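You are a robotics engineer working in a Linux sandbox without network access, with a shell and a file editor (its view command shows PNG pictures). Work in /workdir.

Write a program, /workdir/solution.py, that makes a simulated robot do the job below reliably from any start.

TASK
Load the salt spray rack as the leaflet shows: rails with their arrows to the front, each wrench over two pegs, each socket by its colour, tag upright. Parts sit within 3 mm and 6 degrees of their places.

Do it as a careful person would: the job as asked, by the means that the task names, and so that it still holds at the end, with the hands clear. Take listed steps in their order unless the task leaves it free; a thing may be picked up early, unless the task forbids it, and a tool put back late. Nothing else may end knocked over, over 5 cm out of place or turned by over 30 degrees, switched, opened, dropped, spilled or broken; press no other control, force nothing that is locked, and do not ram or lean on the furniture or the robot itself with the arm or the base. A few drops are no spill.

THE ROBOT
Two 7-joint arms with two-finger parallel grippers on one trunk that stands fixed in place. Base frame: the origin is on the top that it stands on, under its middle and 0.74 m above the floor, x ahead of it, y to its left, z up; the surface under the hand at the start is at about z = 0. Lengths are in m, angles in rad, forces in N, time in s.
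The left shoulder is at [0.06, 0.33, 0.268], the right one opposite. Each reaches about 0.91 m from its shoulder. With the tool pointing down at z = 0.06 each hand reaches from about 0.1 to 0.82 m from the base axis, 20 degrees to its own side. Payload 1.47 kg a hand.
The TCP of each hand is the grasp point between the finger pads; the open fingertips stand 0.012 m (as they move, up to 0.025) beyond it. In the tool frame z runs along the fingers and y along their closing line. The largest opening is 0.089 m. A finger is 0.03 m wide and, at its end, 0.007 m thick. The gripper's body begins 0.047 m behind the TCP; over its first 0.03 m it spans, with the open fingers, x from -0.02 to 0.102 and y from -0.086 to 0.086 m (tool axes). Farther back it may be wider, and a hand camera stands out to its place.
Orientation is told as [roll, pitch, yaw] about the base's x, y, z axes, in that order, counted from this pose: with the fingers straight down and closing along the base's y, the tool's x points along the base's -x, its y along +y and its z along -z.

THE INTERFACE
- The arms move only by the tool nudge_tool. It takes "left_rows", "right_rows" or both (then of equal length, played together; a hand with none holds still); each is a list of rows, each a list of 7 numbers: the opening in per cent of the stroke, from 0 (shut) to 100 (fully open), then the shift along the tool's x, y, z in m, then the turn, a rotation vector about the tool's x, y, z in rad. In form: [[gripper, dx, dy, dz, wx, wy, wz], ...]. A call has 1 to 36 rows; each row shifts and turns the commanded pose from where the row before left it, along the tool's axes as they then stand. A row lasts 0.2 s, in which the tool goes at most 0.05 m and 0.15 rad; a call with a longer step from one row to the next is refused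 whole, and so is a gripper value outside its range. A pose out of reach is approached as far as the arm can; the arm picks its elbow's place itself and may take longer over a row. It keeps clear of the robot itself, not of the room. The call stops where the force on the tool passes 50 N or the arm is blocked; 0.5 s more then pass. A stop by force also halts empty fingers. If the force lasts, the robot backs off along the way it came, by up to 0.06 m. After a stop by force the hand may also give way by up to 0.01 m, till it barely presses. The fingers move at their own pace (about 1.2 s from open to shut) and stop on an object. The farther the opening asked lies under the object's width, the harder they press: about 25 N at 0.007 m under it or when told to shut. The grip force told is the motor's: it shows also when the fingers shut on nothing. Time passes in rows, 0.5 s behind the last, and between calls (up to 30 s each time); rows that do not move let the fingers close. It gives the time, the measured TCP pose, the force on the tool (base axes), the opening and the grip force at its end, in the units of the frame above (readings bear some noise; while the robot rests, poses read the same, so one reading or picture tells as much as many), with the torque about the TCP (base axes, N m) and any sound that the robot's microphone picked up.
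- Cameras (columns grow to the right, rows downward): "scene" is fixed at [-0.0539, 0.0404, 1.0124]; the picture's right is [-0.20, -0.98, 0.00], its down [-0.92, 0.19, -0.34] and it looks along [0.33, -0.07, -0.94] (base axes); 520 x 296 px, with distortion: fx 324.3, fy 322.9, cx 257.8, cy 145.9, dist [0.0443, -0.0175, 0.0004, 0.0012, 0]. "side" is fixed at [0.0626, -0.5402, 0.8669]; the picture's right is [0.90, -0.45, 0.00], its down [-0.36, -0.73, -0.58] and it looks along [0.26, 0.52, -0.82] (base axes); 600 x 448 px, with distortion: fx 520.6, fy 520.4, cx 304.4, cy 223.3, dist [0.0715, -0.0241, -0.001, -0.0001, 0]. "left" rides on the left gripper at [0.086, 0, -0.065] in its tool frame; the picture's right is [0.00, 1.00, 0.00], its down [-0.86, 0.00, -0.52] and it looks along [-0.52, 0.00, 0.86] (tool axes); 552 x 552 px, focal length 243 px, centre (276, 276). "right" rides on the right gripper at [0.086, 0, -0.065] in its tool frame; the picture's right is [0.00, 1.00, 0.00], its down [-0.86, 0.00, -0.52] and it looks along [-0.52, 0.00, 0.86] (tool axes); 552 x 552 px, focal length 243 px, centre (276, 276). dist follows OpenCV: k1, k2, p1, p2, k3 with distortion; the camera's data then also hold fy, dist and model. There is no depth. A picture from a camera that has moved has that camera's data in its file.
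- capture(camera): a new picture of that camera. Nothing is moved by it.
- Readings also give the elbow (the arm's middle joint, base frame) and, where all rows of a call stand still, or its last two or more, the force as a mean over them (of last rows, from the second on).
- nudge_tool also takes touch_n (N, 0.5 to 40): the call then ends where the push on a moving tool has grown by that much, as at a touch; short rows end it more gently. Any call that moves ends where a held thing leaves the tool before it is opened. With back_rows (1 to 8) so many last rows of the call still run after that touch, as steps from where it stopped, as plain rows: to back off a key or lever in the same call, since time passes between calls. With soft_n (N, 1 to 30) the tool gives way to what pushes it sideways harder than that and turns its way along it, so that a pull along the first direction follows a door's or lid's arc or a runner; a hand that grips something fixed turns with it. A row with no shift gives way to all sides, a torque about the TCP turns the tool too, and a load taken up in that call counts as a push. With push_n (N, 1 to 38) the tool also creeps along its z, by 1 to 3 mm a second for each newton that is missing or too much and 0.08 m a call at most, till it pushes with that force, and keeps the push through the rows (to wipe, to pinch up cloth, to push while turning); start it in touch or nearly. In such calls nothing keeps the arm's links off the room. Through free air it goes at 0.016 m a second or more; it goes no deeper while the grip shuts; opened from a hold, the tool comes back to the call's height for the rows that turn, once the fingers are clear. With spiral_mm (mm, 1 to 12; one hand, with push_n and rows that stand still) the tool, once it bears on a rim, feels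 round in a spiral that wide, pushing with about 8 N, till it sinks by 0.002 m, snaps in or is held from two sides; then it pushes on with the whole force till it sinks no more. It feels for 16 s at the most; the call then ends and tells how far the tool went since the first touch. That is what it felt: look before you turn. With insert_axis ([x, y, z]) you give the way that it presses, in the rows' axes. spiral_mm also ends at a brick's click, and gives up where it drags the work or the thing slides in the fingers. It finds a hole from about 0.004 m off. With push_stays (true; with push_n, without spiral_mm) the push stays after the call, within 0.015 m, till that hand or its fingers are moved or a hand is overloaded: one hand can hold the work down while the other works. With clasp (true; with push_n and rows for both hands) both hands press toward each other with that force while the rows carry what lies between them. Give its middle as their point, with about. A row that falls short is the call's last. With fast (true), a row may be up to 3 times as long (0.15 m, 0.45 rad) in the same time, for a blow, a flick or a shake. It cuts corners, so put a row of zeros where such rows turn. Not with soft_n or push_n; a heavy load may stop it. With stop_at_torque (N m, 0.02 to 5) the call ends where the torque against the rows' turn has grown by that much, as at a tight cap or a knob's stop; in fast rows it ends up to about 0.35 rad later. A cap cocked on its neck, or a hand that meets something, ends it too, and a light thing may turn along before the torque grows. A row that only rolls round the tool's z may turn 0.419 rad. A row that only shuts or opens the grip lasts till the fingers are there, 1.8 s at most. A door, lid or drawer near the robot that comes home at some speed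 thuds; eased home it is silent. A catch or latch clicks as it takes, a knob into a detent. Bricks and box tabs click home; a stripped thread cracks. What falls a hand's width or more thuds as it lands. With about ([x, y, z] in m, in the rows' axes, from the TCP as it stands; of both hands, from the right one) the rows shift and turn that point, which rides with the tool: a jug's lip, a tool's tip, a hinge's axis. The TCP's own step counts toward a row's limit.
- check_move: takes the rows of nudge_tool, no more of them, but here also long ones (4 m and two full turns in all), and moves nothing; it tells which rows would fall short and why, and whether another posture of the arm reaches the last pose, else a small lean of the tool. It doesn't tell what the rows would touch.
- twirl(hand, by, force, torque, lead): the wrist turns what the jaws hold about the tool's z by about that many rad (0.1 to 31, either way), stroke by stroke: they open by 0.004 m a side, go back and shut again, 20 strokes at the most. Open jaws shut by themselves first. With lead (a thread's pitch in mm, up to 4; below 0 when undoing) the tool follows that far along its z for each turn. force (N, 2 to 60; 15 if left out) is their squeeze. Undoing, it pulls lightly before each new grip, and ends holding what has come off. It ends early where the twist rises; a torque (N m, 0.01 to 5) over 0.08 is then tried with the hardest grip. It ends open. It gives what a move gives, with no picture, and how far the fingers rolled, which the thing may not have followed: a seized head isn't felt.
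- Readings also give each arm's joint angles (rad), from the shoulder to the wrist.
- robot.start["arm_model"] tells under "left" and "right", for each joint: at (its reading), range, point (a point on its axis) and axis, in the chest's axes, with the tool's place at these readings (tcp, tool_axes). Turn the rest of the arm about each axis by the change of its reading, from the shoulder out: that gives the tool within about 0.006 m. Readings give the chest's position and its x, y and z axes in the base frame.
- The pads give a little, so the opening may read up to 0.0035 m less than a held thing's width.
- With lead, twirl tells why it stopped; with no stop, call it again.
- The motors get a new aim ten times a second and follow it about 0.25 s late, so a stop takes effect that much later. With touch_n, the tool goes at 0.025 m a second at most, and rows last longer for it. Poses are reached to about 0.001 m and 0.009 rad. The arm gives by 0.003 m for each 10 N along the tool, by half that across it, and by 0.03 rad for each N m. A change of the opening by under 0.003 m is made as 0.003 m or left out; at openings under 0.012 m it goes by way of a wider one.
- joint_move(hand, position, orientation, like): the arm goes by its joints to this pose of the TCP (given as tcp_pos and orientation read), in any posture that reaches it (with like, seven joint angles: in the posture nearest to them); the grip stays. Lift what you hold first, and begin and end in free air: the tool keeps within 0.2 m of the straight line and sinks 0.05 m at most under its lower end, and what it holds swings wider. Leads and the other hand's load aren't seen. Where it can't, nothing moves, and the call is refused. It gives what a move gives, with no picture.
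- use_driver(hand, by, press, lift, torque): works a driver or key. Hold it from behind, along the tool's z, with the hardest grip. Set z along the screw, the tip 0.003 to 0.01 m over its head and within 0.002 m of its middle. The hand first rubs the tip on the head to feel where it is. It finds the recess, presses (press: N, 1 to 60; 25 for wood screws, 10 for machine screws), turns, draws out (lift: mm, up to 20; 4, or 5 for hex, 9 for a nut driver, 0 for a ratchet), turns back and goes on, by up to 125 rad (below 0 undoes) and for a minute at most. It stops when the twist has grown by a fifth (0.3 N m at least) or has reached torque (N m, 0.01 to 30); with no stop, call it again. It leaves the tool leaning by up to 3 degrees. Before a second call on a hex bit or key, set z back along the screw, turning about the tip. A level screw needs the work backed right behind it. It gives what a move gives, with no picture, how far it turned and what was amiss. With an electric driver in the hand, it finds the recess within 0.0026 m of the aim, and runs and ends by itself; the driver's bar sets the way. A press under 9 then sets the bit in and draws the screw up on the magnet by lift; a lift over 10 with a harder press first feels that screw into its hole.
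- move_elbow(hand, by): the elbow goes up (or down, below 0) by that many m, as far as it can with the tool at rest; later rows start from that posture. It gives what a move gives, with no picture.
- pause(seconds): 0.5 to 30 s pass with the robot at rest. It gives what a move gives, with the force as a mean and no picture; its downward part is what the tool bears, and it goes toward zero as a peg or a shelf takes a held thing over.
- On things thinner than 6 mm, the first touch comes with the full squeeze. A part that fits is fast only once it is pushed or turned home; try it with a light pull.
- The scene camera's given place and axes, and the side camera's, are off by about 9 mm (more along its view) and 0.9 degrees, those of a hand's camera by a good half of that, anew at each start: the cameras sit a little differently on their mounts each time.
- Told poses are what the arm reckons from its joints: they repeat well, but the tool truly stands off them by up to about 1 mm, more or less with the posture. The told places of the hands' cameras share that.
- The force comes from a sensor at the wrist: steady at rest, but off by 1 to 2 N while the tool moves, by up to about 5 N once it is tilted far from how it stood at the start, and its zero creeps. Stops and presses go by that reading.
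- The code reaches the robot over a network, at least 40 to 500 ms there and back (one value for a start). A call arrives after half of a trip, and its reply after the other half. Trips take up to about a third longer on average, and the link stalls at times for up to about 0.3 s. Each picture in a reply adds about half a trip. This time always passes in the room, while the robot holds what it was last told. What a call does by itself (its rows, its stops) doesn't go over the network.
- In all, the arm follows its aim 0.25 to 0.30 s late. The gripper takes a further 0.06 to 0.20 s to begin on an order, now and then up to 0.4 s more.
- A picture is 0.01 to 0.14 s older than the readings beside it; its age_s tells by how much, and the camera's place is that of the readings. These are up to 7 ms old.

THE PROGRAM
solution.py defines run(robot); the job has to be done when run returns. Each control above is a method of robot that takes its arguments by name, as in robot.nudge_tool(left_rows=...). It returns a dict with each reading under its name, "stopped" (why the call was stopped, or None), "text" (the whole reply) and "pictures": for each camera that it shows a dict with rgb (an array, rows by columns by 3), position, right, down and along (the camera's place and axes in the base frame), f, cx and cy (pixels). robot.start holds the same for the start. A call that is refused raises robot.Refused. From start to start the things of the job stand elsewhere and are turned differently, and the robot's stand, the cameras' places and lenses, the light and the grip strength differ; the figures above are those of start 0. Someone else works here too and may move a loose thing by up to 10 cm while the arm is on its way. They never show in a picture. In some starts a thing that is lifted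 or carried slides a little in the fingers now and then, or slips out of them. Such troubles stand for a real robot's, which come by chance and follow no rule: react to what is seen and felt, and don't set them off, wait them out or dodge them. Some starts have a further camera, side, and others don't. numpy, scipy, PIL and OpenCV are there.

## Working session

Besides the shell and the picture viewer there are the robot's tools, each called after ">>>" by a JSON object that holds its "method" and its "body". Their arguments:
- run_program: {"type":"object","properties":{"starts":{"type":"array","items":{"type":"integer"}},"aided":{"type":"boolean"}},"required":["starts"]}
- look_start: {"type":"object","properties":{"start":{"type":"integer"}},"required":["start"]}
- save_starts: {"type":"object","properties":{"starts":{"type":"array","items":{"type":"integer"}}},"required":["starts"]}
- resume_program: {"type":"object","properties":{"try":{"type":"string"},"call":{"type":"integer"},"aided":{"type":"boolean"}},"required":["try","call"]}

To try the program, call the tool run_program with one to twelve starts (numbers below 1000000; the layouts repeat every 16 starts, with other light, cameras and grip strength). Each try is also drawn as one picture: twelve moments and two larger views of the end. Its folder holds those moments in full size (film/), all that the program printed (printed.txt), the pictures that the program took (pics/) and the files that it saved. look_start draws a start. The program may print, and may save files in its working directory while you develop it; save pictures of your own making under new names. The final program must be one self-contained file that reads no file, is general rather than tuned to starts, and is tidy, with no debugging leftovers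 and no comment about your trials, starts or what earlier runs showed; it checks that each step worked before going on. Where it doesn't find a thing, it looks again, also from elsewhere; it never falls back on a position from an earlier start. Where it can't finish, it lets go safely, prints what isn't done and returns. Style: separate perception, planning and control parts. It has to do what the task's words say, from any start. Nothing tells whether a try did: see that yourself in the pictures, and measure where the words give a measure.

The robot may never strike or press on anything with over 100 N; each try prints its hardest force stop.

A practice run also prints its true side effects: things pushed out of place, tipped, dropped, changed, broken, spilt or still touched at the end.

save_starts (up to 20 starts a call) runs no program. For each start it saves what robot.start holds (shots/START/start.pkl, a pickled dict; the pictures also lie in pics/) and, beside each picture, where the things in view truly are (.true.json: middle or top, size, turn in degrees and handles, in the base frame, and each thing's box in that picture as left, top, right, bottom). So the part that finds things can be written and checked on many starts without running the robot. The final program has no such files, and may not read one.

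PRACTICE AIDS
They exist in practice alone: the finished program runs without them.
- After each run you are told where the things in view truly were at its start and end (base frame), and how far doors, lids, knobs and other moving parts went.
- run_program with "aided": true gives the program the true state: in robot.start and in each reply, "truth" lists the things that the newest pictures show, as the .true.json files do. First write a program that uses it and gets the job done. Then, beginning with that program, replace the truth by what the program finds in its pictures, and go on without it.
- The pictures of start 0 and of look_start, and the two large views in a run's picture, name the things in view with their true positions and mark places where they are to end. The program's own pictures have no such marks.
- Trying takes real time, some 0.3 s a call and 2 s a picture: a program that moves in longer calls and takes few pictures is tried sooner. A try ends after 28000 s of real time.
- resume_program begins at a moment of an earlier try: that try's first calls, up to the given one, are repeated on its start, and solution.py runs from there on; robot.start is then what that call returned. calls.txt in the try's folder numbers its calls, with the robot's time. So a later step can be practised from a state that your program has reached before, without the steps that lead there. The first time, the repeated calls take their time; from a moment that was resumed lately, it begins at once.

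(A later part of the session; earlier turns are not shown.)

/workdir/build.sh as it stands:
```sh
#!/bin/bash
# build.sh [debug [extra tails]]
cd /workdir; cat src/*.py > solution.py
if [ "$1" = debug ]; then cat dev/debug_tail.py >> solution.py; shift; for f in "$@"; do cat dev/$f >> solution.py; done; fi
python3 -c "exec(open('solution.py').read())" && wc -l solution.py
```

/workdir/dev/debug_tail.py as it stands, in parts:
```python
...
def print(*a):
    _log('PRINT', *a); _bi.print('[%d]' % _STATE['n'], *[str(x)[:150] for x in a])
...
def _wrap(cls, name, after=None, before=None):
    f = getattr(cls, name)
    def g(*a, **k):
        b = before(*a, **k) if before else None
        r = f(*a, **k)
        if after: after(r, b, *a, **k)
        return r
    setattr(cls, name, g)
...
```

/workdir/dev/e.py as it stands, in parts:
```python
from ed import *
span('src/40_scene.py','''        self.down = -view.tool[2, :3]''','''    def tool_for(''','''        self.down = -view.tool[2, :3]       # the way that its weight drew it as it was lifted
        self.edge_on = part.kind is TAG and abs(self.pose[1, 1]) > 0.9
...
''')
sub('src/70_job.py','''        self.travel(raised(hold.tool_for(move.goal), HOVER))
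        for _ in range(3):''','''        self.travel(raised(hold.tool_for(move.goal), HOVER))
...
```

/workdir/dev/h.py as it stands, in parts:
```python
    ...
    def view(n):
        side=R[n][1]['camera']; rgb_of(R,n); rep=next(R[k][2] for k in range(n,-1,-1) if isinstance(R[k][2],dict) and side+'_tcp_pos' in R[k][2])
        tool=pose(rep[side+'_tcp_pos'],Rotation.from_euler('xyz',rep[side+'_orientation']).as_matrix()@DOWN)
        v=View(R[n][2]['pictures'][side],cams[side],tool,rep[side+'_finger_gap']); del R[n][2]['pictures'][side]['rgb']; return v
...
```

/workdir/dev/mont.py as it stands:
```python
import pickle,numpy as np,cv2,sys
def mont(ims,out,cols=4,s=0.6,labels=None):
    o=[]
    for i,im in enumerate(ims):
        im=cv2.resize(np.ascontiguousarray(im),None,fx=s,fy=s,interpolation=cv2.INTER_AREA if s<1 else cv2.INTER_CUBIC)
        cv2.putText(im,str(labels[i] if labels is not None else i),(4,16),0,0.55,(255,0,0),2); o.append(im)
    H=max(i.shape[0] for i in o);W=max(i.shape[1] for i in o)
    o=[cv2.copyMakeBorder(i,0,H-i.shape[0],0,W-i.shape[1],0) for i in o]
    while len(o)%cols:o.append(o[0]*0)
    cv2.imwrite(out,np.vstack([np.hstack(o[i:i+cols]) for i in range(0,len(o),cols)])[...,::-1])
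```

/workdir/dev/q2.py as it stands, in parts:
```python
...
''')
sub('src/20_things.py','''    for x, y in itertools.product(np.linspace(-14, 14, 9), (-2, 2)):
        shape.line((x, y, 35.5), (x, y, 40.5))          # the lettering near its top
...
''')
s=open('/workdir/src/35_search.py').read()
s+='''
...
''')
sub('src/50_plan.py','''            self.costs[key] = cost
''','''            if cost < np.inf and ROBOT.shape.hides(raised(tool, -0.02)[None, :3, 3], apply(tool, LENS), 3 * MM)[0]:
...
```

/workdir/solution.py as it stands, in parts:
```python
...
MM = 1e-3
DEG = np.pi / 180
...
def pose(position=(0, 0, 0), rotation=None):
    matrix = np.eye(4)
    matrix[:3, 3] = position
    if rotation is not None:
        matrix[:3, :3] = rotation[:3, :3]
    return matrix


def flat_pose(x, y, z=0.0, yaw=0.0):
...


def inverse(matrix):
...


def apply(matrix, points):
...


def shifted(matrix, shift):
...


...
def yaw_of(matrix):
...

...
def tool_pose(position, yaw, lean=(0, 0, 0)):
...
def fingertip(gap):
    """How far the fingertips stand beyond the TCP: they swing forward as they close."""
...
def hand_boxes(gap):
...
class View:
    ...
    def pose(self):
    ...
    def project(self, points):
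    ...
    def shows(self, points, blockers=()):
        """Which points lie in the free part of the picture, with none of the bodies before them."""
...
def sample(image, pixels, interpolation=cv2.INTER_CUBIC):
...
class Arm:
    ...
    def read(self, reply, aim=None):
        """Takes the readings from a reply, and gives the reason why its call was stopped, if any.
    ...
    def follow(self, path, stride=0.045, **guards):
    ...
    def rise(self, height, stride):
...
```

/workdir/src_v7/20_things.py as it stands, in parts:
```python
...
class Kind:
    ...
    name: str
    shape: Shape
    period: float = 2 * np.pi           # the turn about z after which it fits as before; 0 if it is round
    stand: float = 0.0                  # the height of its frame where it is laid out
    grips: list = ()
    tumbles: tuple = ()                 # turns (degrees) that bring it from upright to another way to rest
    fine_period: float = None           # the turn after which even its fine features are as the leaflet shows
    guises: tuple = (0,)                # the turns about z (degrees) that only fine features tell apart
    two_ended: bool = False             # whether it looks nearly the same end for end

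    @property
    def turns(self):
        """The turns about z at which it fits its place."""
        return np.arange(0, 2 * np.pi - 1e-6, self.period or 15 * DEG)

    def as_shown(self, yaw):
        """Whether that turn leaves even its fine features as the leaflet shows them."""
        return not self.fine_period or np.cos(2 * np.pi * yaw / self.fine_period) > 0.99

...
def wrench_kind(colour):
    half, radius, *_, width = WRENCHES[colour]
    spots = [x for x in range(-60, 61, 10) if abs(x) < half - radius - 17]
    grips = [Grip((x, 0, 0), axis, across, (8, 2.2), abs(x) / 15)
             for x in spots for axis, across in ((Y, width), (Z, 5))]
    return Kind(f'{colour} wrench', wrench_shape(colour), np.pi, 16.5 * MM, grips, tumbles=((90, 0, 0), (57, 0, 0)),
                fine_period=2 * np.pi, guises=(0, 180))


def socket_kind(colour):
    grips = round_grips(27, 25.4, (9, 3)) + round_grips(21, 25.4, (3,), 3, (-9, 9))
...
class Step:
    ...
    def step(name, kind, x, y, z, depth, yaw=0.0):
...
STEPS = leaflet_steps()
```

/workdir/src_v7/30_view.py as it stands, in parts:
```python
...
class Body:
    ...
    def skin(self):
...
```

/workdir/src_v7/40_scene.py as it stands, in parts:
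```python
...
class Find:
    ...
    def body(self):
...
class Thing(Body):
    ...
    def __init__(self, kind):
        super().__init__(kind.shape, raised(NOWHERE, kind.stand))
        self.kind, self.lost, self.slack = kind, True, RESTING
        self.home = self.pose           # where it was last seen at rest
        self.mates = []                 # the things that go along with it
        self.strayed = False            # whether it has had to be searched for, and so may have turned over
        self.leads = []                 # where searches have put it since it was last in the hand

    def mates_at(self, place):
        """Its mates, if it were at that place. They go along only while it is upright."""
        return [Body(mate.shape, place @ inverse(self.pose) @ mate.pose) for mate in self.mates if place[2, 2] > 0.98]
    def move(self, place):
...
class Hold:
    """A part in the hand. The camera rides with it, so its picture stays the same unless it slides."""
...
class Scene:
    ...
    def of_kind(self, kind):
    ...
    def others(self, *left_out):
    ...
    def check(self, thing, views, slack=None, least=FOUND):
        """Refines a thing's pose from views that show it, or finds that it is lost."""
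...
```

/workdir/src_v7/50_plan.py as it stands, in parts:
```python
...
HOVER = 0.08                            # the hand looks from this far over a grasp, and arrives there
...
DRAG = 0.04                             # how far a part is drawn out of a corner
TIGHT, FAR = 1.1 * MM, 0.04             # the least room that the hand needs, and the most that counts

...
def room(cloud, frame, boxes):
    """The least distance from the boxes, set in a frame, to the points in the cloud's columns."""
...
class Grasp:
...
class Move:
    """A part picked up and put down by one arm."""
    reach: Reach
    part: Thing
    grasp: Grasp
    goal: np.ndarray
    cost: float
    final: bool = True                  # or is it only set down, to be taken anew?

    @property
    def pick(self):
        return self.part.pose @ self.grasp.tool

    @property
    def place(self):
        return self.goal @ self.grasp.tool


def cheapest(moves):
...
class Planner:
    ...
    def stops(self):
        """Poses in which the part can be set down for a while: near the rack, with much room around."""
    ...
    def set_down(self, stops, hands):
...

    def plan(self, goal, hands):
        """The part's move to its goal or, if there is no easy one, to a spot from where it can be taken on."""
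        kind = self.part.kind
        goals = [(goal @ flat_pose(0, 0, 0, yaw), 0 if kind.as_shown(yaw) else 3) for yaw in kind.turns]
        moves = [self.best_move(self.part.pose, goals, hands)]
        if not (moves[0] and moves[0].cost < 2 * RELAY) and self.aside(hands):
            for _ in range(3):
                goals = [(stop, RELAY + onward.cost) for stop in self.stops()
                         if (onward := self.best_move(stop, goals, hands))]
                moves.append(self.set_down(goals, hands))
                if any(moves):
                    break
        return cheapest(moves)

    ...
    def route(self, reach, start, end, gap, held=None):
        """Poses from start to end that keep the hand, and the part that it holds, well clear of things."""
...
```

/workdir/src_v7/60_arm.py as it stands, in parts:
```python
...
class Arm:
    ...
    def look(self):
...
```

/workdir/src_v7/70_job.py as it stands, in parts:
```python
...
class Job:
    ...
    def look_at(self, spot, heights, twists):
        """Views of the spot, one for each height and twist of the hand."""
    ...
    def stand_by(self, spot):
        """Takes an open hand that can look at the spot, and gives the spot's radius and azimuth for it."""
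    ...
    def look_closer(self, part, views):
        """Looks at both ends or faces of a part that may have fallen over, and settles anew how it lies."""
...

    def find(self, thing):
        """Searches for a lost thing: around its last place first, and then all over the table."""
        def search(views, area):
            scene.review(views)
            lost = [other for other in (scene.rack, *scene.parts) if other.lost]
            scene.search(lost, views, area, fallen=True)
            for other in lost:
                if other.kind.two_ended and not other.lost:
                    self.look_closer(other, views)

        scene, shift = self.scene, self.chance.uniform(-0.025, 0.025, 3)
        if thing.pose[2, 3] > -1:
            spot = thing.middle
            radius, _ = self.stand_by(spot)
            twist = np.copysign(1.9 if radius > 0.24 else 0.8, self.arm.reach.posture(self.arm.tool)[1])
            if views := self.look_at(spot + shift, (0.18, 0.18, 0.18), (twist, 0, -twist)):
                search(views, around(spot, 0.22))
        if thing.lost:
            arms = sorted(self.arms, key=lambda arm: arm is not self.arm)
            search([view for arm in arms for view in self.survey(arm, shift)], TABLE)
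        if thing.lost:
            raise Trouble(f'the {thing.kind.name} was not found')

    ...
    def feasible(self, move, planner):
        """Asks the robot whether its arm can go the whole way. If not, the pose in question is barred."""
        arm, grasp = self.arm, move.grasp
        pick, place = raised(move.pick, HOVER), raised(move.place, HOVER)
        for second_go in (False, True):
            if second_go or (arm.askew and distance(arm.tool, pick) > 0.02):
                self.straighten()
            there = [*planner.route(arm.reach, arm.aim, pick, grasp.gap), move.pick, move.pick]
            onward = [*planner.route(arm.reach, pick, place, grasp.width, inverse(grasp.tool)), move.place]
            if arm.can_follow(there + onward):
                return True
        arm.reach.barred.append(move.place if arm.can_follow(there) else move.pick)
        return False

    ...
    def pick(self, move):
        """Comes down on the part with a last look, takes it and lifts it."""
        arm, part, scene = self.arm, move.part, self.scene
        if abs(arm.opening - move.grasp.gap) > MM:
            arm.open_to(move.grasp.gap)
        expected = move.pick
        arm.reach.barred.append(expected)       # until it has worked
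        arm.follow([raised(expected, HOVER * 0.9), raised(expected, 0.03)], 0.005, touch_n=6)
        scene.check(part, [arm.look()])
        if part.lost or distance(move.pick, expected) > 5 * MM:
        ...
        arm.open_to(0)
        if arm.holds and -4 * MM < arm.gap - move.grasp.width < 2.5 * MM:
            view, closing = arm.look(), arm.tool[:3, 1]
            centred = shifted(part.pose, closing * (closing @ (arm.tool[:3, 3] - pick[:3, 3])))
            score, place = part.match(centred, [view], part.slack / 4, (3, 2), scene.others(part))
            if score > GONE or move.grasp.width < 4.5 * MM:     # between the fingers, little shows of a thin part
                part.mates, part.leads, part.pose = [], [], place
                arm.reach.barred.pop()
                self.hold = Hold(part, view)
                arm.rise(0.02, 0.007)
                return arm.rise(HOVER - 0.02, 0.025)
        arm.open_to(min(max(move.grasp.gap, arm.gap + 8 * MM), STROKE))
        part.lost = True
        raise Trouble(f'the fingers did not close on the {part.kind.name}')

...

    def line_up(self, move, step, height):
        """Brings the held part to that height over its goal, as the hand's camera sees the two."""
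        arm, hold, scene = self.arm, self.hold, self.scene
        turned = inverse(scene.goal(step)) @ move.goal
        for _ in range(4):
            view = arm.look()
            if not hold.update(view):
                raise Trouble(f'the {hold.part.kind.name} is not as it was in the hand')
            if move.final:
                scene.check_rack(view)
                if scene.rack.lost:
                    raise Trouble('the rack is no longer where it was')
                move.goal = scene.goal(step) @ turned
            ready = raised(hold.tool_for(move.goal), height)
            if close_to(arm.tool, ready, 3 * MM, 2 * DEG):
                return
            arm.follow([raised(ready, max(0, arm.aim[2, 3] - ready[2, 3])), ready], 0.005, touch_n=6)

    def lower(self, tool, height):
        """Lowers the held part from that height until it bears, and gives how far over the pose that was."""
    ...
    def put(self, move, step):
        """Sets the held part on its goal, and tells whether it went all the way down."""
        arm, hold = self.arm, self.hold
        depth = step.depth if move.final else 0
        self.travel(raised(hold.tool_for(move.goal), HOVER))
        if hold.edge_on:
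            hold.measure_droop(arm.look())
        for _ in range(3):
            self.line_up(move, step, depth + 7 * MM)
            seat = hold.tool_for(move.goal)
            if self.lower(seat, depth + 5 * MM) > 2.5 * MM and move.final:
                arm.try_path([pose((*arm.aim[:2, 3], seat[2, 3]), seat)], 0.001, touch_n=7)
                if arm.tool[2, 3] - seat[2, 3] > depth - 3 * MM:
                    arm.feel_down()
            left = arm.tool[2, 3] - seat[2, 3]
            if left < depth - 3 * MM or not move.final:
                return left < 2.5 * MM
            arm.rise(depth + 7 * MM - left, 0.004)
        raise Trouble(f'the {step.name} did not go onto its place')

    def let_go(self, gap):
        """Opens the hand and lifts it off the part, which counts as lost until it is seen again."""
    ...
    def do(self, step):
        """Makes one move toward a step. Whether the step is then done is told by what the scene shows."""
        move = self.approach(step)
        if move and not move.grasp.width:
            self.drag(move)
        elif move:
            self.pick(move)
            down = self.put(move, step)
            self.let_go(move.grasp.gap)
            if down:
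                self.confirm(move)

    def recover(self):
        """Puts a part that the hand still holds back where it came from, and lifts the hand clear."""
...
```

```bash
cd /workdir && cat dev/ed.py | head -20; cat dev/debug_tail.py; cat dev/story.sh; python3 - <<'EOF'
def sub(p,a,b):
    s=open(p).read(); assert s.count(a)==1,(p,a,s.count(a)); open(p,'w').write(s.replace(a,b))
sub('src/20_things.py',"""    two_ended: bool = False             # whether it looks nearly the same end for end
""","""    two_ended: bool = False             # whether it looks nearly the same end for end
    lettered: bool = False              # whether only its lettering tells its upper face from the lower one
""")
sub('src/20_things.py',"fine_period=2 * np.pi, guises=(0, 180))\n\n\ndef socket_kind","fine_period=2 * np.pi, guises=(0, 180), lettered=True)\n\n\ndef socket_kind")
open('src/35_search.py','a').write('''

def blank(body, view, blockers):
    """Whether the view shows the middle of a wrench's shaft to be plain, without the streaks of its lettering."""
    points = apply(body.pose, np.array([[(x / 2, y / 2, 2.5) for x in range(-30, 31)] for y in range(-3, 4)]) * MM)
    lightness = sample(view.image, view.project(points)).mean((0, 2))
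    streaks = np.abs(2 * lightness[4:-4] - lightness[:-8] - lightness[8:])
    return view.shows(points[3], blockers).all() and np.median(streaks) < 2.6
''')
sub('src/40_scene.py',"""        self.leads = []                 # where searches have put it since it was last in the hand
""","""        self.leads = []                 # where searches have put it since it was last in the hand
        self.face_down = False          # whether it lies on its lettering
        self.folds = 0                  # how often it has been folded over for that reason
""")
sub('src/50_plan.py',"""TIGHT, FAR = 1.1 * MM, 0.04 ""","""FOLD = np.array([(0, 15, 115, 180), (0, -45, 55, 0)]) * DEG     # how far a wrench is folded over, and the hand's lean
TIGHT, FAR = 1.1 * MM, 0.04 """)
sub('src/50_plan.py',"""    final: bool = True                  # or is it only set down, to be taken anew?
""","""    final: bool = True                  # or is it only set down, to be taken anew?
    fold: list = ()                     # the hand's poses, if it folds the part over instead of carrying it
""")
sub('src/50_plan.py','''    def plan(self, goal, hands):
''','''    def fold(self, start, hands):
        """A move that takes a wrench by one ring and folds it over the other one, which stays on the table.

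        The hand leans along with it past the upright; before and after that, the ring turns between the pads.
        """
        corners, angles = self.part.shape.corners, np.linspace(0, np.pi, 25)
        (tip, radius, top), moves = corners.max(0), []
        length, grasp = 2 * tip - radius, Grasp(pose(), 2 * radius, 2 * radius + 13 * MM)
        rings = np.c_[radius - tip + length * (0.75 - np.clip(np.cos(angles), -0.75, 0.75)), 0 * angles,
                      length * np.sin(angles) + top * np.abs(np.cos(angles))]
        pinch = pose((0, 0, top - 1.5 * MM - fingertip(grasp.width)))
        for end, side, (reach, _, extra) in itertools.product((0, np.pi), (0, np.pi), hands):
            frame = flat_pose(*start[:2, 3], 0, yaw_of(start) + end)
            goal = frame @ flat_pose(rings[-1, 0] + rings[0, 0], 0, top)
            if room(self.cloud, goal, np.array([(corners.min(0), corners.max(0))])) < 0.01:
                continue
            way = [frame @ tool_pose(ring, side, lean * Y) @ pinch for ring, lean in zip(rings, np.interp(angles, *FOLD))]
            grasp = replace(grasp, tool=inverse(start) @ way[0])
            cost = extra + self.cost(reach, way[0], grasp) + self.cost(reach, way[-1], grasp)
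            if cost < np.inf and all(room(self.cloud, tool, hand_boxes(grasp.width)) > 0.01 for tool in way[1::2]):
                moves.append(Move(reach, self.part, grasp, goal, cost + max(map(reach.strain, way)), False, way))
        return cheapest(moves)

    def turn_over(self, hands):
        """A move that folds a wrench over or, if there is no room for that, takes it to where there is."""
        flat = apply(self.part.pose, self.part.shape.corners)[:, 2].max() < 12 * MM
        return (flat and self.fold(self.part.pose, hands)) or self.set_down(
            [(stop, move.cost) for stop in self.stops() if stop[2, 2] > 0.99 and (move := self.fold(stop, hands))], hands)

    def plan(self, goal, hands):
''')
sub('src/50_plan.py',"""        kind = self.part.kind
        goals = [(goal @""","""        kind = self.part.kind
        if self.part.face_down and (move := self.turn_over(hands)):
            return move
        goals = [(goal @""")
sub('src/70_job.py','''    def find(self, thing):
''','''    def look_at_face(self, part):
        """Looks down on a wrench that may have fallen on its face. It is folded over twice at the most."""
        self.stand_by(part.middle)
        views = self.look_at(part.middle, (0.09, 0.09), (0.8, -0.8))
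        self.scene.check(part, views)
        part.face_down = (bool(views) and part.pose[2, 2] > 0.85 and part.folds < 2
                          and all(blank(part, view, self.scene.others(part)) for view in views))

    def find(self, thing):
''')
sub('src/70_job.py','''                    self.look_closer(other, views)
''','''                    self.look_closer(other, views)
                elif other.kind.lettered and not other.lost:
                    self.look_at_face(other)
''')
sub('src/70_job.py',"""            onward = [*planner.route(arm.reach, pick, place, grasp.width, inverse(grasp.tool)), move.place]
""","""            onward = move.fold or [*planner.route(arm.reach, pick, place, grasp.width, inverse(grasp.tool)), move.place]
""")
sub('src/70_job.py',"arm.reach.barred.append(move.place if","arm.reach.barred.append(onward[-1] if")
sub('src/70_job.py',"with a last look, takes it and lifts it.","with a last look, and takes hold of it.")
sub('src/70_job.py',"""                self.hold = Hold(part, view)
                arm.rise(0.02, 0.007)
                return arm.rise(HOVER - 0.02, 0.025)
""","""                self.hold = Hold(part, view)
                return
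""")
sub('src/70_job.py','''        """Sets the held part on its goal, and tells whether it went all the way down."""
        arm, hold = self.arm, self.hold
        depth = step.depth if move.final else 0
''','''        """Lifts the held part, sets it on its goal, and tells whether it went all the way down."""
        arm, hold = self.arm, self.hold
        depth = step.depth if move.final else 0
        arm.rise(0.02, 0.007)
        arm.rise(HOVER - 0.02, 0.025)
''')
sub('src/70_job.py','''    def line_up(self, move, step, height):
''','''    def fold(self, move):
        """Folds the held wrench over onto its other face, and lets go of it."""
        way = [shifted(tool, (self.arm.aim - move.fold[0])[:3, 3]) for tool in move.fold]
        move.part.folds += 1
        try:
            self.arm.follow(way[1:-1], 0.005, touch_n=20)
            self.lower(way[-1], 4 * MM)
        finally:
            self.let_go(move.grasp.gap)
            move.part.pose = move.part.home = move.goal

    def line_up(self, move, step, height):
''')
sub('src/70_job.py','''        elif move:
            self.pick(move)
''','''        elif move and move.fold:
            self.pick(move)
            self.fold(move)
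        elif move:
            self.pick(move)
''')
EOF
./build.sh; awk 'length>120' solution.py
```

```text
def sub(p,a,b,n=1):
    p='/workdir/'+p; s=open(p).read(); assert s.count(a)>=1,(p,a); open(p,'w').write(s.replace(a,b) if n==0 else s.replace(a,b,n))
def span(p,a,b,new):
    p='/workdir/'+p; s=open(p).read(); i=s.index(a); j=s.index(b,i+1) if b else len(s); open(p,'w').write(s[:i]+new+s[j:])


# ---------------- DEBUG TAIL ----------------
import pickle as _pickle, time as _time, traceback as _tb, builtins as _bi
np.set_printoptions(precision=2, suppress=True, linewidth=200)
_LOG = []; _REC = []; _STATE = {'t': 0.0, 'truth': {}, 'n': 0}
def _log(*a):
    line = '[%d %.1f] ' % (_STATE['n'], _STATE['t']) + ' '.join(str(x) for x in a); _LOG.append(line)
    if _STATE.get('echo'): _bi.print(line)
def print(*a):
    _log('PRINT', *a); _bi.print('[%d]' % _STATE['n'], *[str(x)[:150] for x in a])
def _v6(T): return np.r_[T[:3, 3] / MM, rotvec(T) / DEG].round(2)
def _d6(a, b, c=(0, 0, 0)): return np.r_[(apply(b, c) - apply(a, c)) / MM, rotvec(b[:3, :3] @ a[:3, :3].T) / DEG].round(2)
class _Robot:
    def __init__(s, r): s.r, s.start, s.Refused = r, r.start, r.Refused; _REC.append(('start', {}, s.strip(r.start)))
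    def strip(s, rep):
        rep = dict(rep); rep['pictures'] = {k: {a: b for a, b in v.items() if a != 'rgb'} for k, v in (rep.get('pictures') or {}).items()}; return rep
    def __getattr__(s, name):
        def call(**kw):
            _STATE['n'] += 1
            try: rep = getattr(s.r, name)(**kw)
            except s.Refused as e:
                _log('REFUSED', name, e); _REC.append((name, kw, str(e))); raise
            _REC.append((name, kw, s.strip(rep))); _STATE['t'] = rep.get('time_s', _STATE['t'])
            if rep.get('stopped') and 'as was asked' not in rep['stopped']: _log('STOPPED', name, rep['stopped'], [(k, rep[k]) for k in rep if 'wrist_' in k and (k.split('_')[0] + '_rows') in kw])
            if 'leant' in rep.get('text', ''): print('LEANT', [l for l in rep['text'].splitlines() if 'leant' in l])
            if name == 'check_move' and 'fall short' in rep['text']: _log('CHECK', rep['text'][:400])
            return rep
        return call
def _wrap(cls, name, after=None, before=None):
    f = getattr(cls, name)
    def g(*a, **k):
        b = before(*a, **k) if before else None
        r = f(*a, **k)
        if after: after(r, b, *a, **k)
        return r
    setattr(cls, name, g)
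_wrap(Thing, 'match', lambda r, b, s, place, views, slack, reaches, bl, axes=None: len(views) == 1 and _STATE.get('quiet') != 1 and _log('   match', s.kind.name, '%.2f' % r[0], len(reaches), _d6(place, r[1], s.shape.middle) if axes is None else ('tool', _d6(inverse(axes) @ place, inverse(axes) @ r[1], s.shape.middle))))
def _q(v):
    _STATE['quiet'] = v
_wrap(Scene, 'search', lambda r, b, s, things, *a, **k: (_q(0), _log('search', [(t.kind.name, 'LOST' if t.lost else ((t.middle / MM).round().astype(int).tolist(), t.pose[:3, 2].round(2).tolist(), 'F' if t.slack is FALLEN else 'R', round(credit(t, a[0], s.others(t, *t.mates)), 2))) for t in things])), lambda *a, **k: _q(1))
_wrap(Job, 'plan', lambda m, b, s, step, parts: _log('plan', m.part.kind.name, m.reach.sign, 'final' if m.final else 'RELAY' if m.grasp.width else 'DRAG', 'w%.0f' % (m.grasp.width / MM), 'cost %.2f gap %.0f' % (m.cost, m.grasp.gap / MM), 'lean %.0f/%.0f' % tuple(angle_between(x[:3, 2], -Z) / DEG for x in (m.pick, m.place)), 'tw %.1f/%.1f' % tuple(m.reach.posture(x)[1] for x in (m.pick, m.place)), m.pick[:3, 3].round(3).tolist()))
_wrap(Hold, '__init__', lambda r, b, s, part, view: _log('picked', part.kind.name, 'gap %.1f' % (s.gap / MM), _v6(s.pose)))
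_wrap(Hold, 'update', lambda r, b, s, v: _log('   hold', r, _d6(b, s.pose, s.shape.middle), '%.2f' % (lambda m: m.support() / m.weight.sum())(Match(Body(s.shape, v.tool @ s.pose), v, 2))), lambda s, v: s.pose)
_wrap(Hold, 'measure_droop', lambda r, b, s, v: _log('   droop', _d6(b, s.pose)), lambda s, v: s.pose)
_wrap(Arm, 'feel_down', lambda r, b, s: _log('   feel', _d6(b, s.tool)), lambda s: s.tool)
_wrap(Job, 'lower', lambda r, b, s, *a: _log('   lower left %.1f' % (r / MM)))
_wrap(Arm, 'try_path', lambda r, b, s, path, stride=0.045, **g: (stride < 0.0016 or r or distance(s.tool, path[-1]) > 0.003) and _log('   path', s.side, 'STOP' if r else '', 'err', _d6(path[-1], s.tool), 'gap %.1f' % (s.gap / MM)))
_wrap(Arm, 'straighten', lambda r, b, s, *a: _log('straighten', s.side, b, s.joints), lambda s, *a: s.joints)
def _off(s, part):
    return min((_d6(pose(), inverse(s.scene.rack.pose @ st.place) @ part.pose, part.shape.middle) for st in STEPS if st.kind is part.kind), key=lambda d: np.linalg.norm(d[:3]))
_wrap(Job, 'confirm', lambda r, b, s, m: _log('let go', m.part.kind.name, 'LOST' if m.part.lost else _off(s, m.part)))
_wrap(Job, 'inspect', lambda r, b, s: [_log('inspect', p.kind.name, 'LOST' if p.lost else _off(s, p)) for p in s.scene.parts])
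_wrap(Job, 'begin', lambda r, b, s: _log('begin', [_v6(a.camera.correction) for a in s.arms], _v6(s.scene.rack.pose)))
_CASES = []; _J = []
_wrap(Job, '__init__', lambda r, b, s, robot: _J.append(s))
_wrap(Arm, 'look', lambda v, b, s: (setattr(v, 'n', _STATE['n']), setattr(v, 'side', s.side)))
def _case(s, things, views, area=TABLE, fallen=False):
    T = [s.rack, s.tag_holder] + s.furniture + s.parts
    return dict(n=_STATE['n'], poses=[t.pose for t in T], homes=[t.home for t in T], lost=[t.lost for t in T], mates=[[T.index(m) for m in t.mates] for t in T], area=area,
        views=[(v.n, v.side, v.tool, float(v.gap)) for v in views], cams={a.side: (a.camera.correction, list(a.camera.tints)) for a in _J[0].arms}, tools=[a.tool for a in _J[0].arms])
_wrap(Scene, 'search', lambda r, C, s, *a, **k: k.get('fallen') and _CASES.append(dict(C, after=[(t.pose, t.lost, t.slack is FALLEN) for t in [s.rack, s.tag_holder] + s.furniture + s.parts])), _case)
_run = run
def run(robot):
    t0 = _time.process_time()
    try: _run(_Robot(robot))
    except Exception:
        _log(_tb.format_exc()); _bi.print(_tb.format_exc()[-700:])
    finally:
        _log('cpu %.0f' % (_time.process_time() - t0))
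        if not _STATE.get('replay'):
            open('log.txt', 'w').write('\n'.join(_LOG) + '\n'); _pickle.dump(_REC, open('rec.pkl', 'wb')); _pickle.dump(_CASES, open('cases.pkl', 'wb'))
#!/bin/bash
# story.sh run [from to] : the drops and what came of them
grep -hE "DROP |search|PRINT|let go|plan |picked|Trace|Error" /workdir/runs/$1/log.txt | sed -E 's/^\[([0-9]+) [0-9.]+\]/\1/; s/np.float64//g; s/ +/ /g; s/, /,/g; s/ tw .*//; s/(picked [a-z ]+ gap [0-9.]+).*/\1/; s/search //; s/[()'"'"']//g; s/-0\.0([],])/0\1/g; s/0\.0([],])/0\1/g; s/ gap [0-9]+ lean/ L/; s/ cost//; s/(let go [a-z ]+)\[.*/\1OK/' | awk -v a=${2:-0} -v b=${3:-99999} '
$1<a||$1>b{next}
/ plan /{p=$0; sub(/^[0-9]+ plan [a-z ]+/,"",p); next}
/picked/{printf "%s | %s\n",$0,p; next}
/PRINT/{print substr($0,1,70) " | " p; next}
{print substr($0,1,150)}'
2098 solution.py
            way = [frame @ tool_pose(ring, side, lean * Y) @ pinch for ring, lean in zip(rings, np.interp(angles, *FOLD))]
            [(stop, move.cost) for stop in self.stops() if stop[2, 2] > 0.99 and (move := self.fold(stop, hands))], hands)
```

```bash
cd /workdir && python3 - <<'EOF'
def sub(p,a,b):
    s=open(p).read(); assert s.count(a)==1,(p,a,s.count(a)); open(p,'w').write(s.replace(a,b))
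sub('src/50_plan.py',"""        pinch = pose((0, 0, top - 1.5 * MM - fingertip(grasp.width)))
""","""        leans, pinch = np.interp(angles, *FOLD), pose((0, 0, top - 1.5 * MM - fingertip(grasp.width)))
""")
sub('src/50_plan.py',"zip(rings, np.interp(angles, *FOLD))]","zip(rings, leans)]")
sub('src/50_plan.py',"""        flat = apply(self.part.pose, self.part.shape.corners)[:, 2].max() < 12 * MM
        return (flat and self.fold(self.part.pose, hands)) or self.set_down(
            [(stop, move.cost) for stop in self.stops() if stop[2, 2] > 0.99 and (move := self.fold(stop, hands))], hands)
""","""        if self.part.skin[:, 2].max() < 12 * MM and (move := self.fold(self.part.pose, hands)):
            return move
        stops = [stop for stop in self.stops() if stop[2, 2] > 0.99]
        return self.set_down([(stop, move.cost) for stop in stops if (move := self.fold(stop, hands))], hands)
""")
EOF
cat > dev/fold1.py <<'EOF'


# ---- physics of the fold, step by step
def _fold(self, move):
    arm = self.arm
    way = [shifted(tool, (arm.aim - move.fold[0])[:3, 3]) for tool in move.fold]
    move.part.folds += 1
    try:
        for k in range(1, 23, 2):
            arm.follow(way[k:k + 2], 0.005, touch_n=20)
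            rep = _REC[-1][2]
            _bi.print(move.part.kind.name, 'angle', 7.5 * (k + 1), 'F', rep[arm.side + '_wrist_force'], 'gap %.1f' % (arm.gap / MM))
            if k % 4 == 1: arm.look()
        arm.follow(way[23:24], 0.005, touch_n=20)
        self.lower(way[-1], 4 * MM); arm.look()
    finally:
        self.let_go(move.grasp.gap)
        move.part.pose = move.part.home = move.goal
Job.fold = _fold
_wrap(Job, 'look_at_face', lambda r, b, s, p: print('face', p.kind.name, 'down' if p.face_down else 'up', 'lost' if p.lost else (p.middle / MM).round()))
def _load(self):
    for step in (STEPS[4], STEPS[2]):
        part = self.scene.of_kind(step.kind)[0]; part.face_down = True
        for _ in range(5):
            try:
                self.do(step)
            except Trouble as t:
                print('trouble', t); self.recover()
            if part.folds and not part.lost: break
Job.load = _load
EOF
./build.sh debug fold1.py
```

```text
2201 solution.py
```

>>> {"method": "run_program", "body": {"starts": [134]}}

```text
start 134: the program ran to its end; ended at 220 s after 79 calls; force stops 0; side effects: none; picture: runs/030_start134/film.png
truly, at the start (base frame, m): rack base middle [0.415, 0.002, 0.017], turned -97.0 degrees; peg rail middle [0.483, 0.187, 0.018], turned -88.0 degrees; peg rail middle [0.408, 0.245, 0.018], turned -76.0 degrees; silver ring wrench middle [0.378, -0.284, 0.017], turned -6.0 degrees; silver test socket middle [0.215, 0.203, 0.019], turned -169.0 degrees; black ring wrench middle [0.387, -0.204, 0.017], turned -6.0 degrees; black test socket middle [0.246, 0.089, 0.019], turned -74.0 degrees; gold ring wrench middle [0.374, -0.323, 0.017], turned -6.0 degrees; gold test socket middle [0.282,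 0.2, 0.019], turned -88.0 degrees; blue ring wrench middle [0.383, -0.244, 0.017], turned -6.0 degrees; blue test socket middle [0.286, 0.256, 0.019], turned -76.0 degrees; collector tube middle [0.113, 0.016, 0.038], turned -98.0 degrees; fog funnel middle [0.435, 0.335, 0.023], turned 79.0 degrees; batch tag middle [0.52, 0.261, 0.029], turned -67.0 degrees; tag holder middle [0.52, 0.261, 0.009], turned -67.0 degrees; funnel holder middle [0.36, 0.315, 0.012], turned -90.0 degrees
truly, at the end (base frame, m): rack base middle [0.415, 0.002, 0.017], turned -97.0 degrees; peg rail middle [0.483, 0.187, 0.018], turned -88.0 degrees; peg rail middle [0.408, 0.245, 0.018], turned -76.0 degrees; silver ring wrench middle [0.378, -0.284, 0.017], turned -6.0 degrees; silver test socket middle [0.215, 0.203, 0.019], turned -169.0 degrees; black ring wrench middle [0.362, 0.009, 0.018], turned -97.0 degrees; black test socket middle [0.246, 0.089, 0.019], turned -74.0 degrees; gold ring wrench middle [0.374, -0.323, 0.017], turned -6.0 degrees; gold test socket middle [0.282, 0.2, 0.019], turned -88.0 degrees; blue ring wrench middle [0.383, -0.244, 0.017], turned -6.0 degrees; blue test socket middle [0.286, 0.256, 0.019], turned -76.0 degrees; collector tube middle [0.113, 0.016, 0.038], turned -98.0 degrees; fog funnel middle [0.435, 0.335, 0.023], turned 79.0 degrees; batch tag middle [0.52, 0.261, 0.029], turned -67.0 degrees; stem thermometer middle [0.337, -0.45, 0.069], turned -90.0 degrees; air pipe middle [0.395, -0.45, 0.077], turned -90.0 degrees
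[45] trouble the fingers did not close on the black wrench
[57] face black wrench up [ 386. -216.   16.]
n run
    job.load()
    ~~~~~~~~^^
  File "solution.py", line 2197, in _load
    self.do(step)
    ~~~~~~~^^^^^^
  File "solution.py", line 2029, in do
    move = self.approach(step)
  File "solution.py", line 1892, in approach
    move = self.plan(step, [seen] if seen in parts else parts)
  File "solution.py", line 2133, in g
    r = f(*a, **k)
  File "solution.py", line 1862, in plan
    if move := next_move(self.scene, step, parts, hands):
               ~~~~~~~~~^^^^^^^^^^^^^^^^^^^^^^^^^^^^^^^^
  File "solution.py", line 1614, in next_move
    or aside(parts[0], 0.03) or aside(goal, 0.04) or Planner(scene, parts[0]).drag(hands))
             ~~~~~^^^
IndexError: list index out of range
```

```bash
cd /workdir && sed -n 1,200p runs/030_start134/log.txt | grep -v "^ \|search \[" | cut -c1-170 | head -32
```

```text
[3 6.4] straighten right [1.459, -0.463, -0.827, 1.936, -0.335, 1.532, -2.442] [-0.583, -0.522, -0.037, 2.145, -0.016, 1.517, -2.18]
[4 7.9] straighten left [0.684, -0.232, -0.225, 1.901, -0.052, 1.47, -2.669] [0.721, -0.335, -0.052, 1.998, -0.021, 1.477, -2.185]
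[33 67.4] begin [array([ 0.21, -0.22,  0.22,  0.4 ,  0.8 , -0.05]), array([ 2.3 , -3.27, -4.15,  0.2 ,  0.3 , -0.22])] [415.07   2.46   0.     0.     0.   -96.91]
[33 67.4] plan black wrench 1 RELAY w11 cost 12.50 gap 24 lean 2/0 tw 0.9/-1.3 [0.387, -0.205, 0.039]
[36 105.0] straighten left [-2.347, 0.635, 2.367, 2.056, -0.424, 1.573, -1.574] [-0.271, -0.398, -0.023, 2.082, -0.01, 1.457, -1.991]
[39 112.2]    match black wrench 0.79 3 [ 0.13  0.38  0.93 -0.22 -0.88  0.03]
[39 112.2]    match black wrench 0.81 3 [ 0.01 -0.02  0.75 -0.15 -0.52 -0.02]
[39 112.2]    match black wrench 0.78 3 [ 0.12 -0.04  0.84 -0.15 -0.53  0.  ]
[39 112.2] plan black wrench 1 RELAY w11 cost 11.44 gap 24 lean 2/0 tw 0.9/-1.3 [0.387, -0.205, 0.04]
[41 117.4]    match black wrench 0.77 3 [-0.27 -0.14  0.63 -0.24 -0.18 -0.01]
[43 121.9]    path left  err [ 0.67 -0.08  0.56  0.13  0.07  0.03] gap 23.6
[44 123.5] STOPPED nudge_tool stopped in row 1 (left hand): the held thing left the tool; the commanded pose is now the measured one [('left_wrist_force', [0.4, 0.8, 1.2]
[45 124.8] PRINT trouble the fingers did not close on the black wrench
[57 169.3] PRINT face black wrench up [ 386. -216.   16.]
[57 169.3] plan black wrench 1 final w11 cost 4.39 gap 17 lean 0/0 tw -2.2/2.3 [0.386, -0.216, 0.039]
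[61 183.1]    match black wrench 0.82 3 [-0.27  0.25  0.93  0.13  0.65 -0.06]
[61 183.1]    match black wrench 0.83 3 [-0.02 -0.01  0.66  0.08  0.45  0.01]
[61 183.1]    match black wrench 0.78 3 [-0.08  0.01  0.32  0.05  0.17 -0.  ]
[61 183.1] plan black wrench 1 final w11 cost 3.03 gap 17 lean 1/0 tw -2.2/2.3 [0.386, -0.216, 0.04]
[63 187.0]    match black wrench 0.78 3 [-0.3  -0.09  0.42 -0.06  0.1  -0.05]
[65 191.4]    path left  err [-0.23 -0.12 -0.05 -0.03  0.34 -0.07] gap 16.8
[67 192.9]    match black wrench 0.72 2 [ 0.34 -0.3  -0.08  0.01  0.05  0.  ]
[67 192.9] picked black wrench gap 11.2 [ -0.68  -0.25  22.81   0.05 179.82  -0.01]
[72 205.8]    hold True [ 0.    0.28  0.   -0.    0.    0.15] 0.77
[72 205.8]    match rack 0.79 3 [-0.09  0.14 -0.02  0.19  0.07 -0.04]
[74 209.9]    hold True [-0.    0.21  0.   -0.    0.   -0.07] 0.80
[74 209.9]    match rack 0.79 3 [ 0.22 -0.61 -0.19  0.14  0.04 -0.03]
[75 215.0]    path left  err [-0.08  0.68  0.32  0.09  0.1  -0.07] gap 11.2
[75 215.0]    lower left -3.7
[79 219.7]    match rack 0.80 3 [-0.09  0.32 -0.28  0.28 -0.02  0.05]
[79 219.7]    match black wrench 0.40 3 [-0.1   0.34 -1.2  -1.96  0.2   0.11]
[79 219.7]    match black wrench 0.40 5 [-0.11  0.32 -1.23 -1.86  0.19  0.1 ]
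```

```bash
cd /workdir && sed -i 's/            try:\n                self.do(step)/X/; s/        for _ in range(5):/        for _ in range(6):\n            part.face_down = not part.folds/' dev/fold1.py && tail -12 dev/fold1.py && ./build.sh debug fold1.py
```

```text
_wrap(Job, 'look_at_face', lambda r, b, s, p: print('face', p.kind.name, 'down' if p.face_down else 'up', 'lost' if p.lost else (p.middle / MM).round()))
def _load(self):
    for step in (STEPS[4], STEPS[2]):
        part = self.scene.of_kind(step.kind)[0]; part.face_down = True
        for _ in range(6):
            part.face_down = not part.folds
            try:
                self.do(step)
            except Trouble as t:
                print('trouble', t); self.recover()
            if part.folds and not part.lost: break
Job.load = _load
2202 solution.py
```

>>> {"method": "run_program", "body": {"starts": [133]}}

```text
start 133: the program ran to its end; ended at 403 s after 163 calls; force stops 0; side effects: none; picture: runs/031_start133/film.png
truly, at the start (base frame, m): rack base middle [0.246, -0.094, 0.017], turned 1.0 degrees; peg rail middle [0.429, 0.075, 0.018], turned -100.0 degrees; peg rail middle [0.366, 0.142, 0.018], turned -79.0 degrees; silver ring wrench middle [0.345, -0.352, 0.017], turned 4.0 degrees; silver test socket middle [0.231, 0.082, 0.019], turned 5.0 degrees; black ring wrench middle [0.34, -0.272, 0.017], turned 4.0 degrees; black test socket middle [0.433, -0.036, 0.019], turned -108.0 degrees; gold ring wrench middle [0.348, -0.392, 0.017], turned 4.0 degrees; gold test socket middle [0.312, 0.085, 0.019], turned -35.0 degrees; blue ring wrench middle [0.342, -0.312, 0.017], turned 4.0 degrees; blue test socket middle [0.447, 0.019, 0.019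], turned -120.0 degrees; collector tube middle [0.285, 0.263, 0.038], turned 34.0 degrees; fog funnel middle [0.115, 0.153, 0.023], turned -93.0 degrees; batch tag middle [0.546, 0.219, 0.029], turned -116.0 degrees; stem thermometer middle [0.337, -0.55, 0.069], turned -90.0 degrees; air pipe middle [0.395, -0.55, 0.077], turned -90.0 degrees
truly, at the end (base frame, m): rack base middle [0.246, -0.094, 0.017], turned 1.0 degrees; peg rail middle [0.429, 0.075, 0.018], turned -100.0 degrees; peg rail middle [0.366, 0.142, 0.018], turned -79.0 degrees; silver ring wrench middle [0.345, -0.352, 0.017], turned 4.0 degrees; silver test socket middle [0.231, 0.082, 0.019], turned 5.0 degrees; black ring wrench middle [0.268, 0.558, 0.004], turned -45.0 degrees; black test socket middle [0.433, -0.036, 0.019], turned -108.0 degrees; gold ring wrench middle [0.348, -0.392, 0.017], turned 4.0 degrees; gold test socket middle [0.312, 0.085, 0.019], turned -35.0 degrees; blue ring wrench middle [0.475, -0.057, 0.004], turned 90.0 degrees; blue test socket middle [0.447, 0.019, 0.019], turned -120.0 degrees; collector tube middle [0.285, 0.263, 0.038], turned 34.0 degrees; fog funnel middle [0.115, 0.153, 0.023], turned -93.0 degrees; batch tag middle [0.546, 0.219, 0.029], turned -116.0 degrees; stem thermometer middle [0.337, -0.55, 0.069], turned -90.0 degrees; air pipe middle [0.395, -0.55, 0.077], turned -90.0 degrees
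black wrench angle 15.0 F [-0.8, -0.5, -1.0] gap 22.0
black wrench angle 30.0 F [-0.9, -0.1, -1.3] gap 22.0
black wrench angle 45.0 F [-0.6, 0.1, -1.1] gap 22.0
black wrench angle 60.0 F [-0.9, 0.0, -1.2] gap 22.0
black wrench angle 75.0 F [-0.7, -0.2, -1.0] gap 22.0
black wrench angle 90.0 F [-0.6, -0.2, -1.1] gap 22.0
black wrench angle 105.0 F [-0.7, -0.3, -0.9] gap 22.0
black wrench angle 120.0 F [-0.6, -0.1, -1.0] gap 22.0
black wrench angle 135.0 F [-0.4, -0.1, -1.0] gap 22.0
black wrench angle 150.0 F [-0.8, 0.0, -0.9] gap 22.0
black wrench angle 165.0 F [-0.7, 0.0, 0.0] gap 22.0
[97] face black wrench up [268. 558.   4.]
blue wrench angle 15.0 F [0.5, 0.0, 0.1] gap 16.1
blue wrench angle 30.0 F [0.3, 0.0, -0.1] gap 16.1
blue wrench angle 45.0 F [0.5, 0.0, 0.0] gap 16.1
blue wrench angle 60.0 F [0.3, 0.0, 0.0] gap 16.1
blue wrench angle 75.0 F [0.3, -0.2, -0.2] gap 16.1
blue wrench angle 90.0 F [0.2, -0.3, -0.2] gap 16.1
blue wrench angle 105.0 F [0.3, -0.3, -0.3] gap 16.1
blue wrench angle 120.0 F [0.2, -0.4, -0.3] gap 16.1
blue wrench angle 135.0 F [0.1, -0.2, -0.4] gap 16.1
blue wrench angle 150.0 F [0.1, 0.0, -0.2] gap 16.1
blue wrench angle 165.0 F [0.3, -0.1, -0.3] gap 16.1
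[162] face blue wrench up [476. -57.   4.]
[163] Not done: left rail, right rail, blue wrench, gold wrench, black wrench, silver wrench, silver socket, black socket, gold socket, blue socket, tag, tu
```

```bash
cd /workdir && grep -E "plan|picked|lower|STOP" runs/031_start133/log.txt | cut -c1-150; python3 - <<'EOF'
import sys,glob,cv2
sys.path.insert(0,'dev')
from mont import mont
fs=sorted(glob.glob('runs/031_start133/pics/*.png'),key=lambda f:int(f.split('/')[-1].split('_')[0]))
ns=[int(f.split('/')[-1].split('_')[0]) for f in fs]; print(ns)
sel=[(f,n) for f,n in zip(fs,ns) if 66<=n<=102][:10]
mont([cv2.imread(f)[0:460,106:446,::-1] for f,n in sel],'v/a.png',5,0.72,[n for f,n in sel])
EOF
```

```text
[33 76.7] plan black wrench 1 RELAY w11 cost 12.55 gap 24 lean 1/0 tw 1.2/-0.9 [0.341, -0.273, 0.039]
[37 120.9] plan black wrench 1 RELAY w11 cost 11.42 gap 24 lean 1/0 tw 1.2/-0.9 [0.34, -0.273, 0.041]
[43 133.3] picked black wrench gap 11.2 [  -0.32    0.07   22.55 -179.83   -0.      0.27]
[50 152.2]    path left STOP err [ 0.47 -0.44  6.47 -0.47 -0.54  0.22] gap 11.2
[50 152.2]    lower left 2.5
[54 157.3] plan black wrench 1 RELAY w22 cost 7.25 gap 35 lean 0/0 tw -0.8/1.8 [0.507, 0.319, 0.026]
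[57 161.1] plan black wrench 1 RELAY w22 cost 7.25 gap 35 lean 0/0 tw -0.8/1.8 [0.507, 0.319, 0.026]
[61 170.3]    path left STOP err [ 0.19 -0.42  2.52  0.2   0.2  -0.13] gap 35.6
[64 173.4] picked black wrench gap 22.0 [ -80.49   -0.18   20.7  -179.86   -0.15    0.74]
[83 218.3]    path left STOP err [ 0.34  0.87  4.02  0.   -0.24  0.1 ] gap 22.0
[83 218.3]    lower left 0.0
[97 254.3] plan blue wrench -1 RELAY w8 cost 13.15 gap 21 lean 0/0 tw 0.0/1.4 [0.343, -0.313, 0.039]
[101 265.9] plan blue wrench -1 RELAY w8 cost 12.06 gap 21 lean 0/0 tw 0.0/1.4 [0.343, -0.313, 0.039]
[107 277.6] picked blue wrench gap 8.8 [ -0.21   0.69  22.33 179.92  -0.57   0.64]
[114 293.8]    path right STOP err [ 0.25  0.49  4.22  0.13 -0.3   0.03] gap 8.8
[114 293.8]    lower left 0.2
[118 298.9] plan blue wrench -1 RELAY w16 cost 7.30 gap 29 lean 0/0 tw 1.5/1.3 [0.475, -0.309, 0.026]
[123 309.0] plan blue wrench -1 RELAY w16 cost 6.36 gap 29 lean 0/0 tw 1.5/1.4 [0.475, -0.31, 0.026]
[129 319.9] picked blue wrench gap 16.1 [  60.72   -0.12   23.03 -179.45    0.42   -0.31]
[148 359.8]    path right STOP err [0.01 0.14 4.11 0.   0.   0.09] gap 16.1
[148 359.8]    lower left 0.1
[0, 0, 0, 0, 7, 10, 12, 15, 17, 20, 23, 25, 28, 33, 36, 38, 41, 43, 50, 52, 57, 62, 65, 70, 74, 76, 82, 85, 88, 92, 96, 99, 103, 106, 112, 114, 117, 119, 122, 126, 129, 133, 138, 140, 145, 151, 153, 158, 160, 163, 166, 170, 173, 176, 180, 185, 187, 190, 192, 194]
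```

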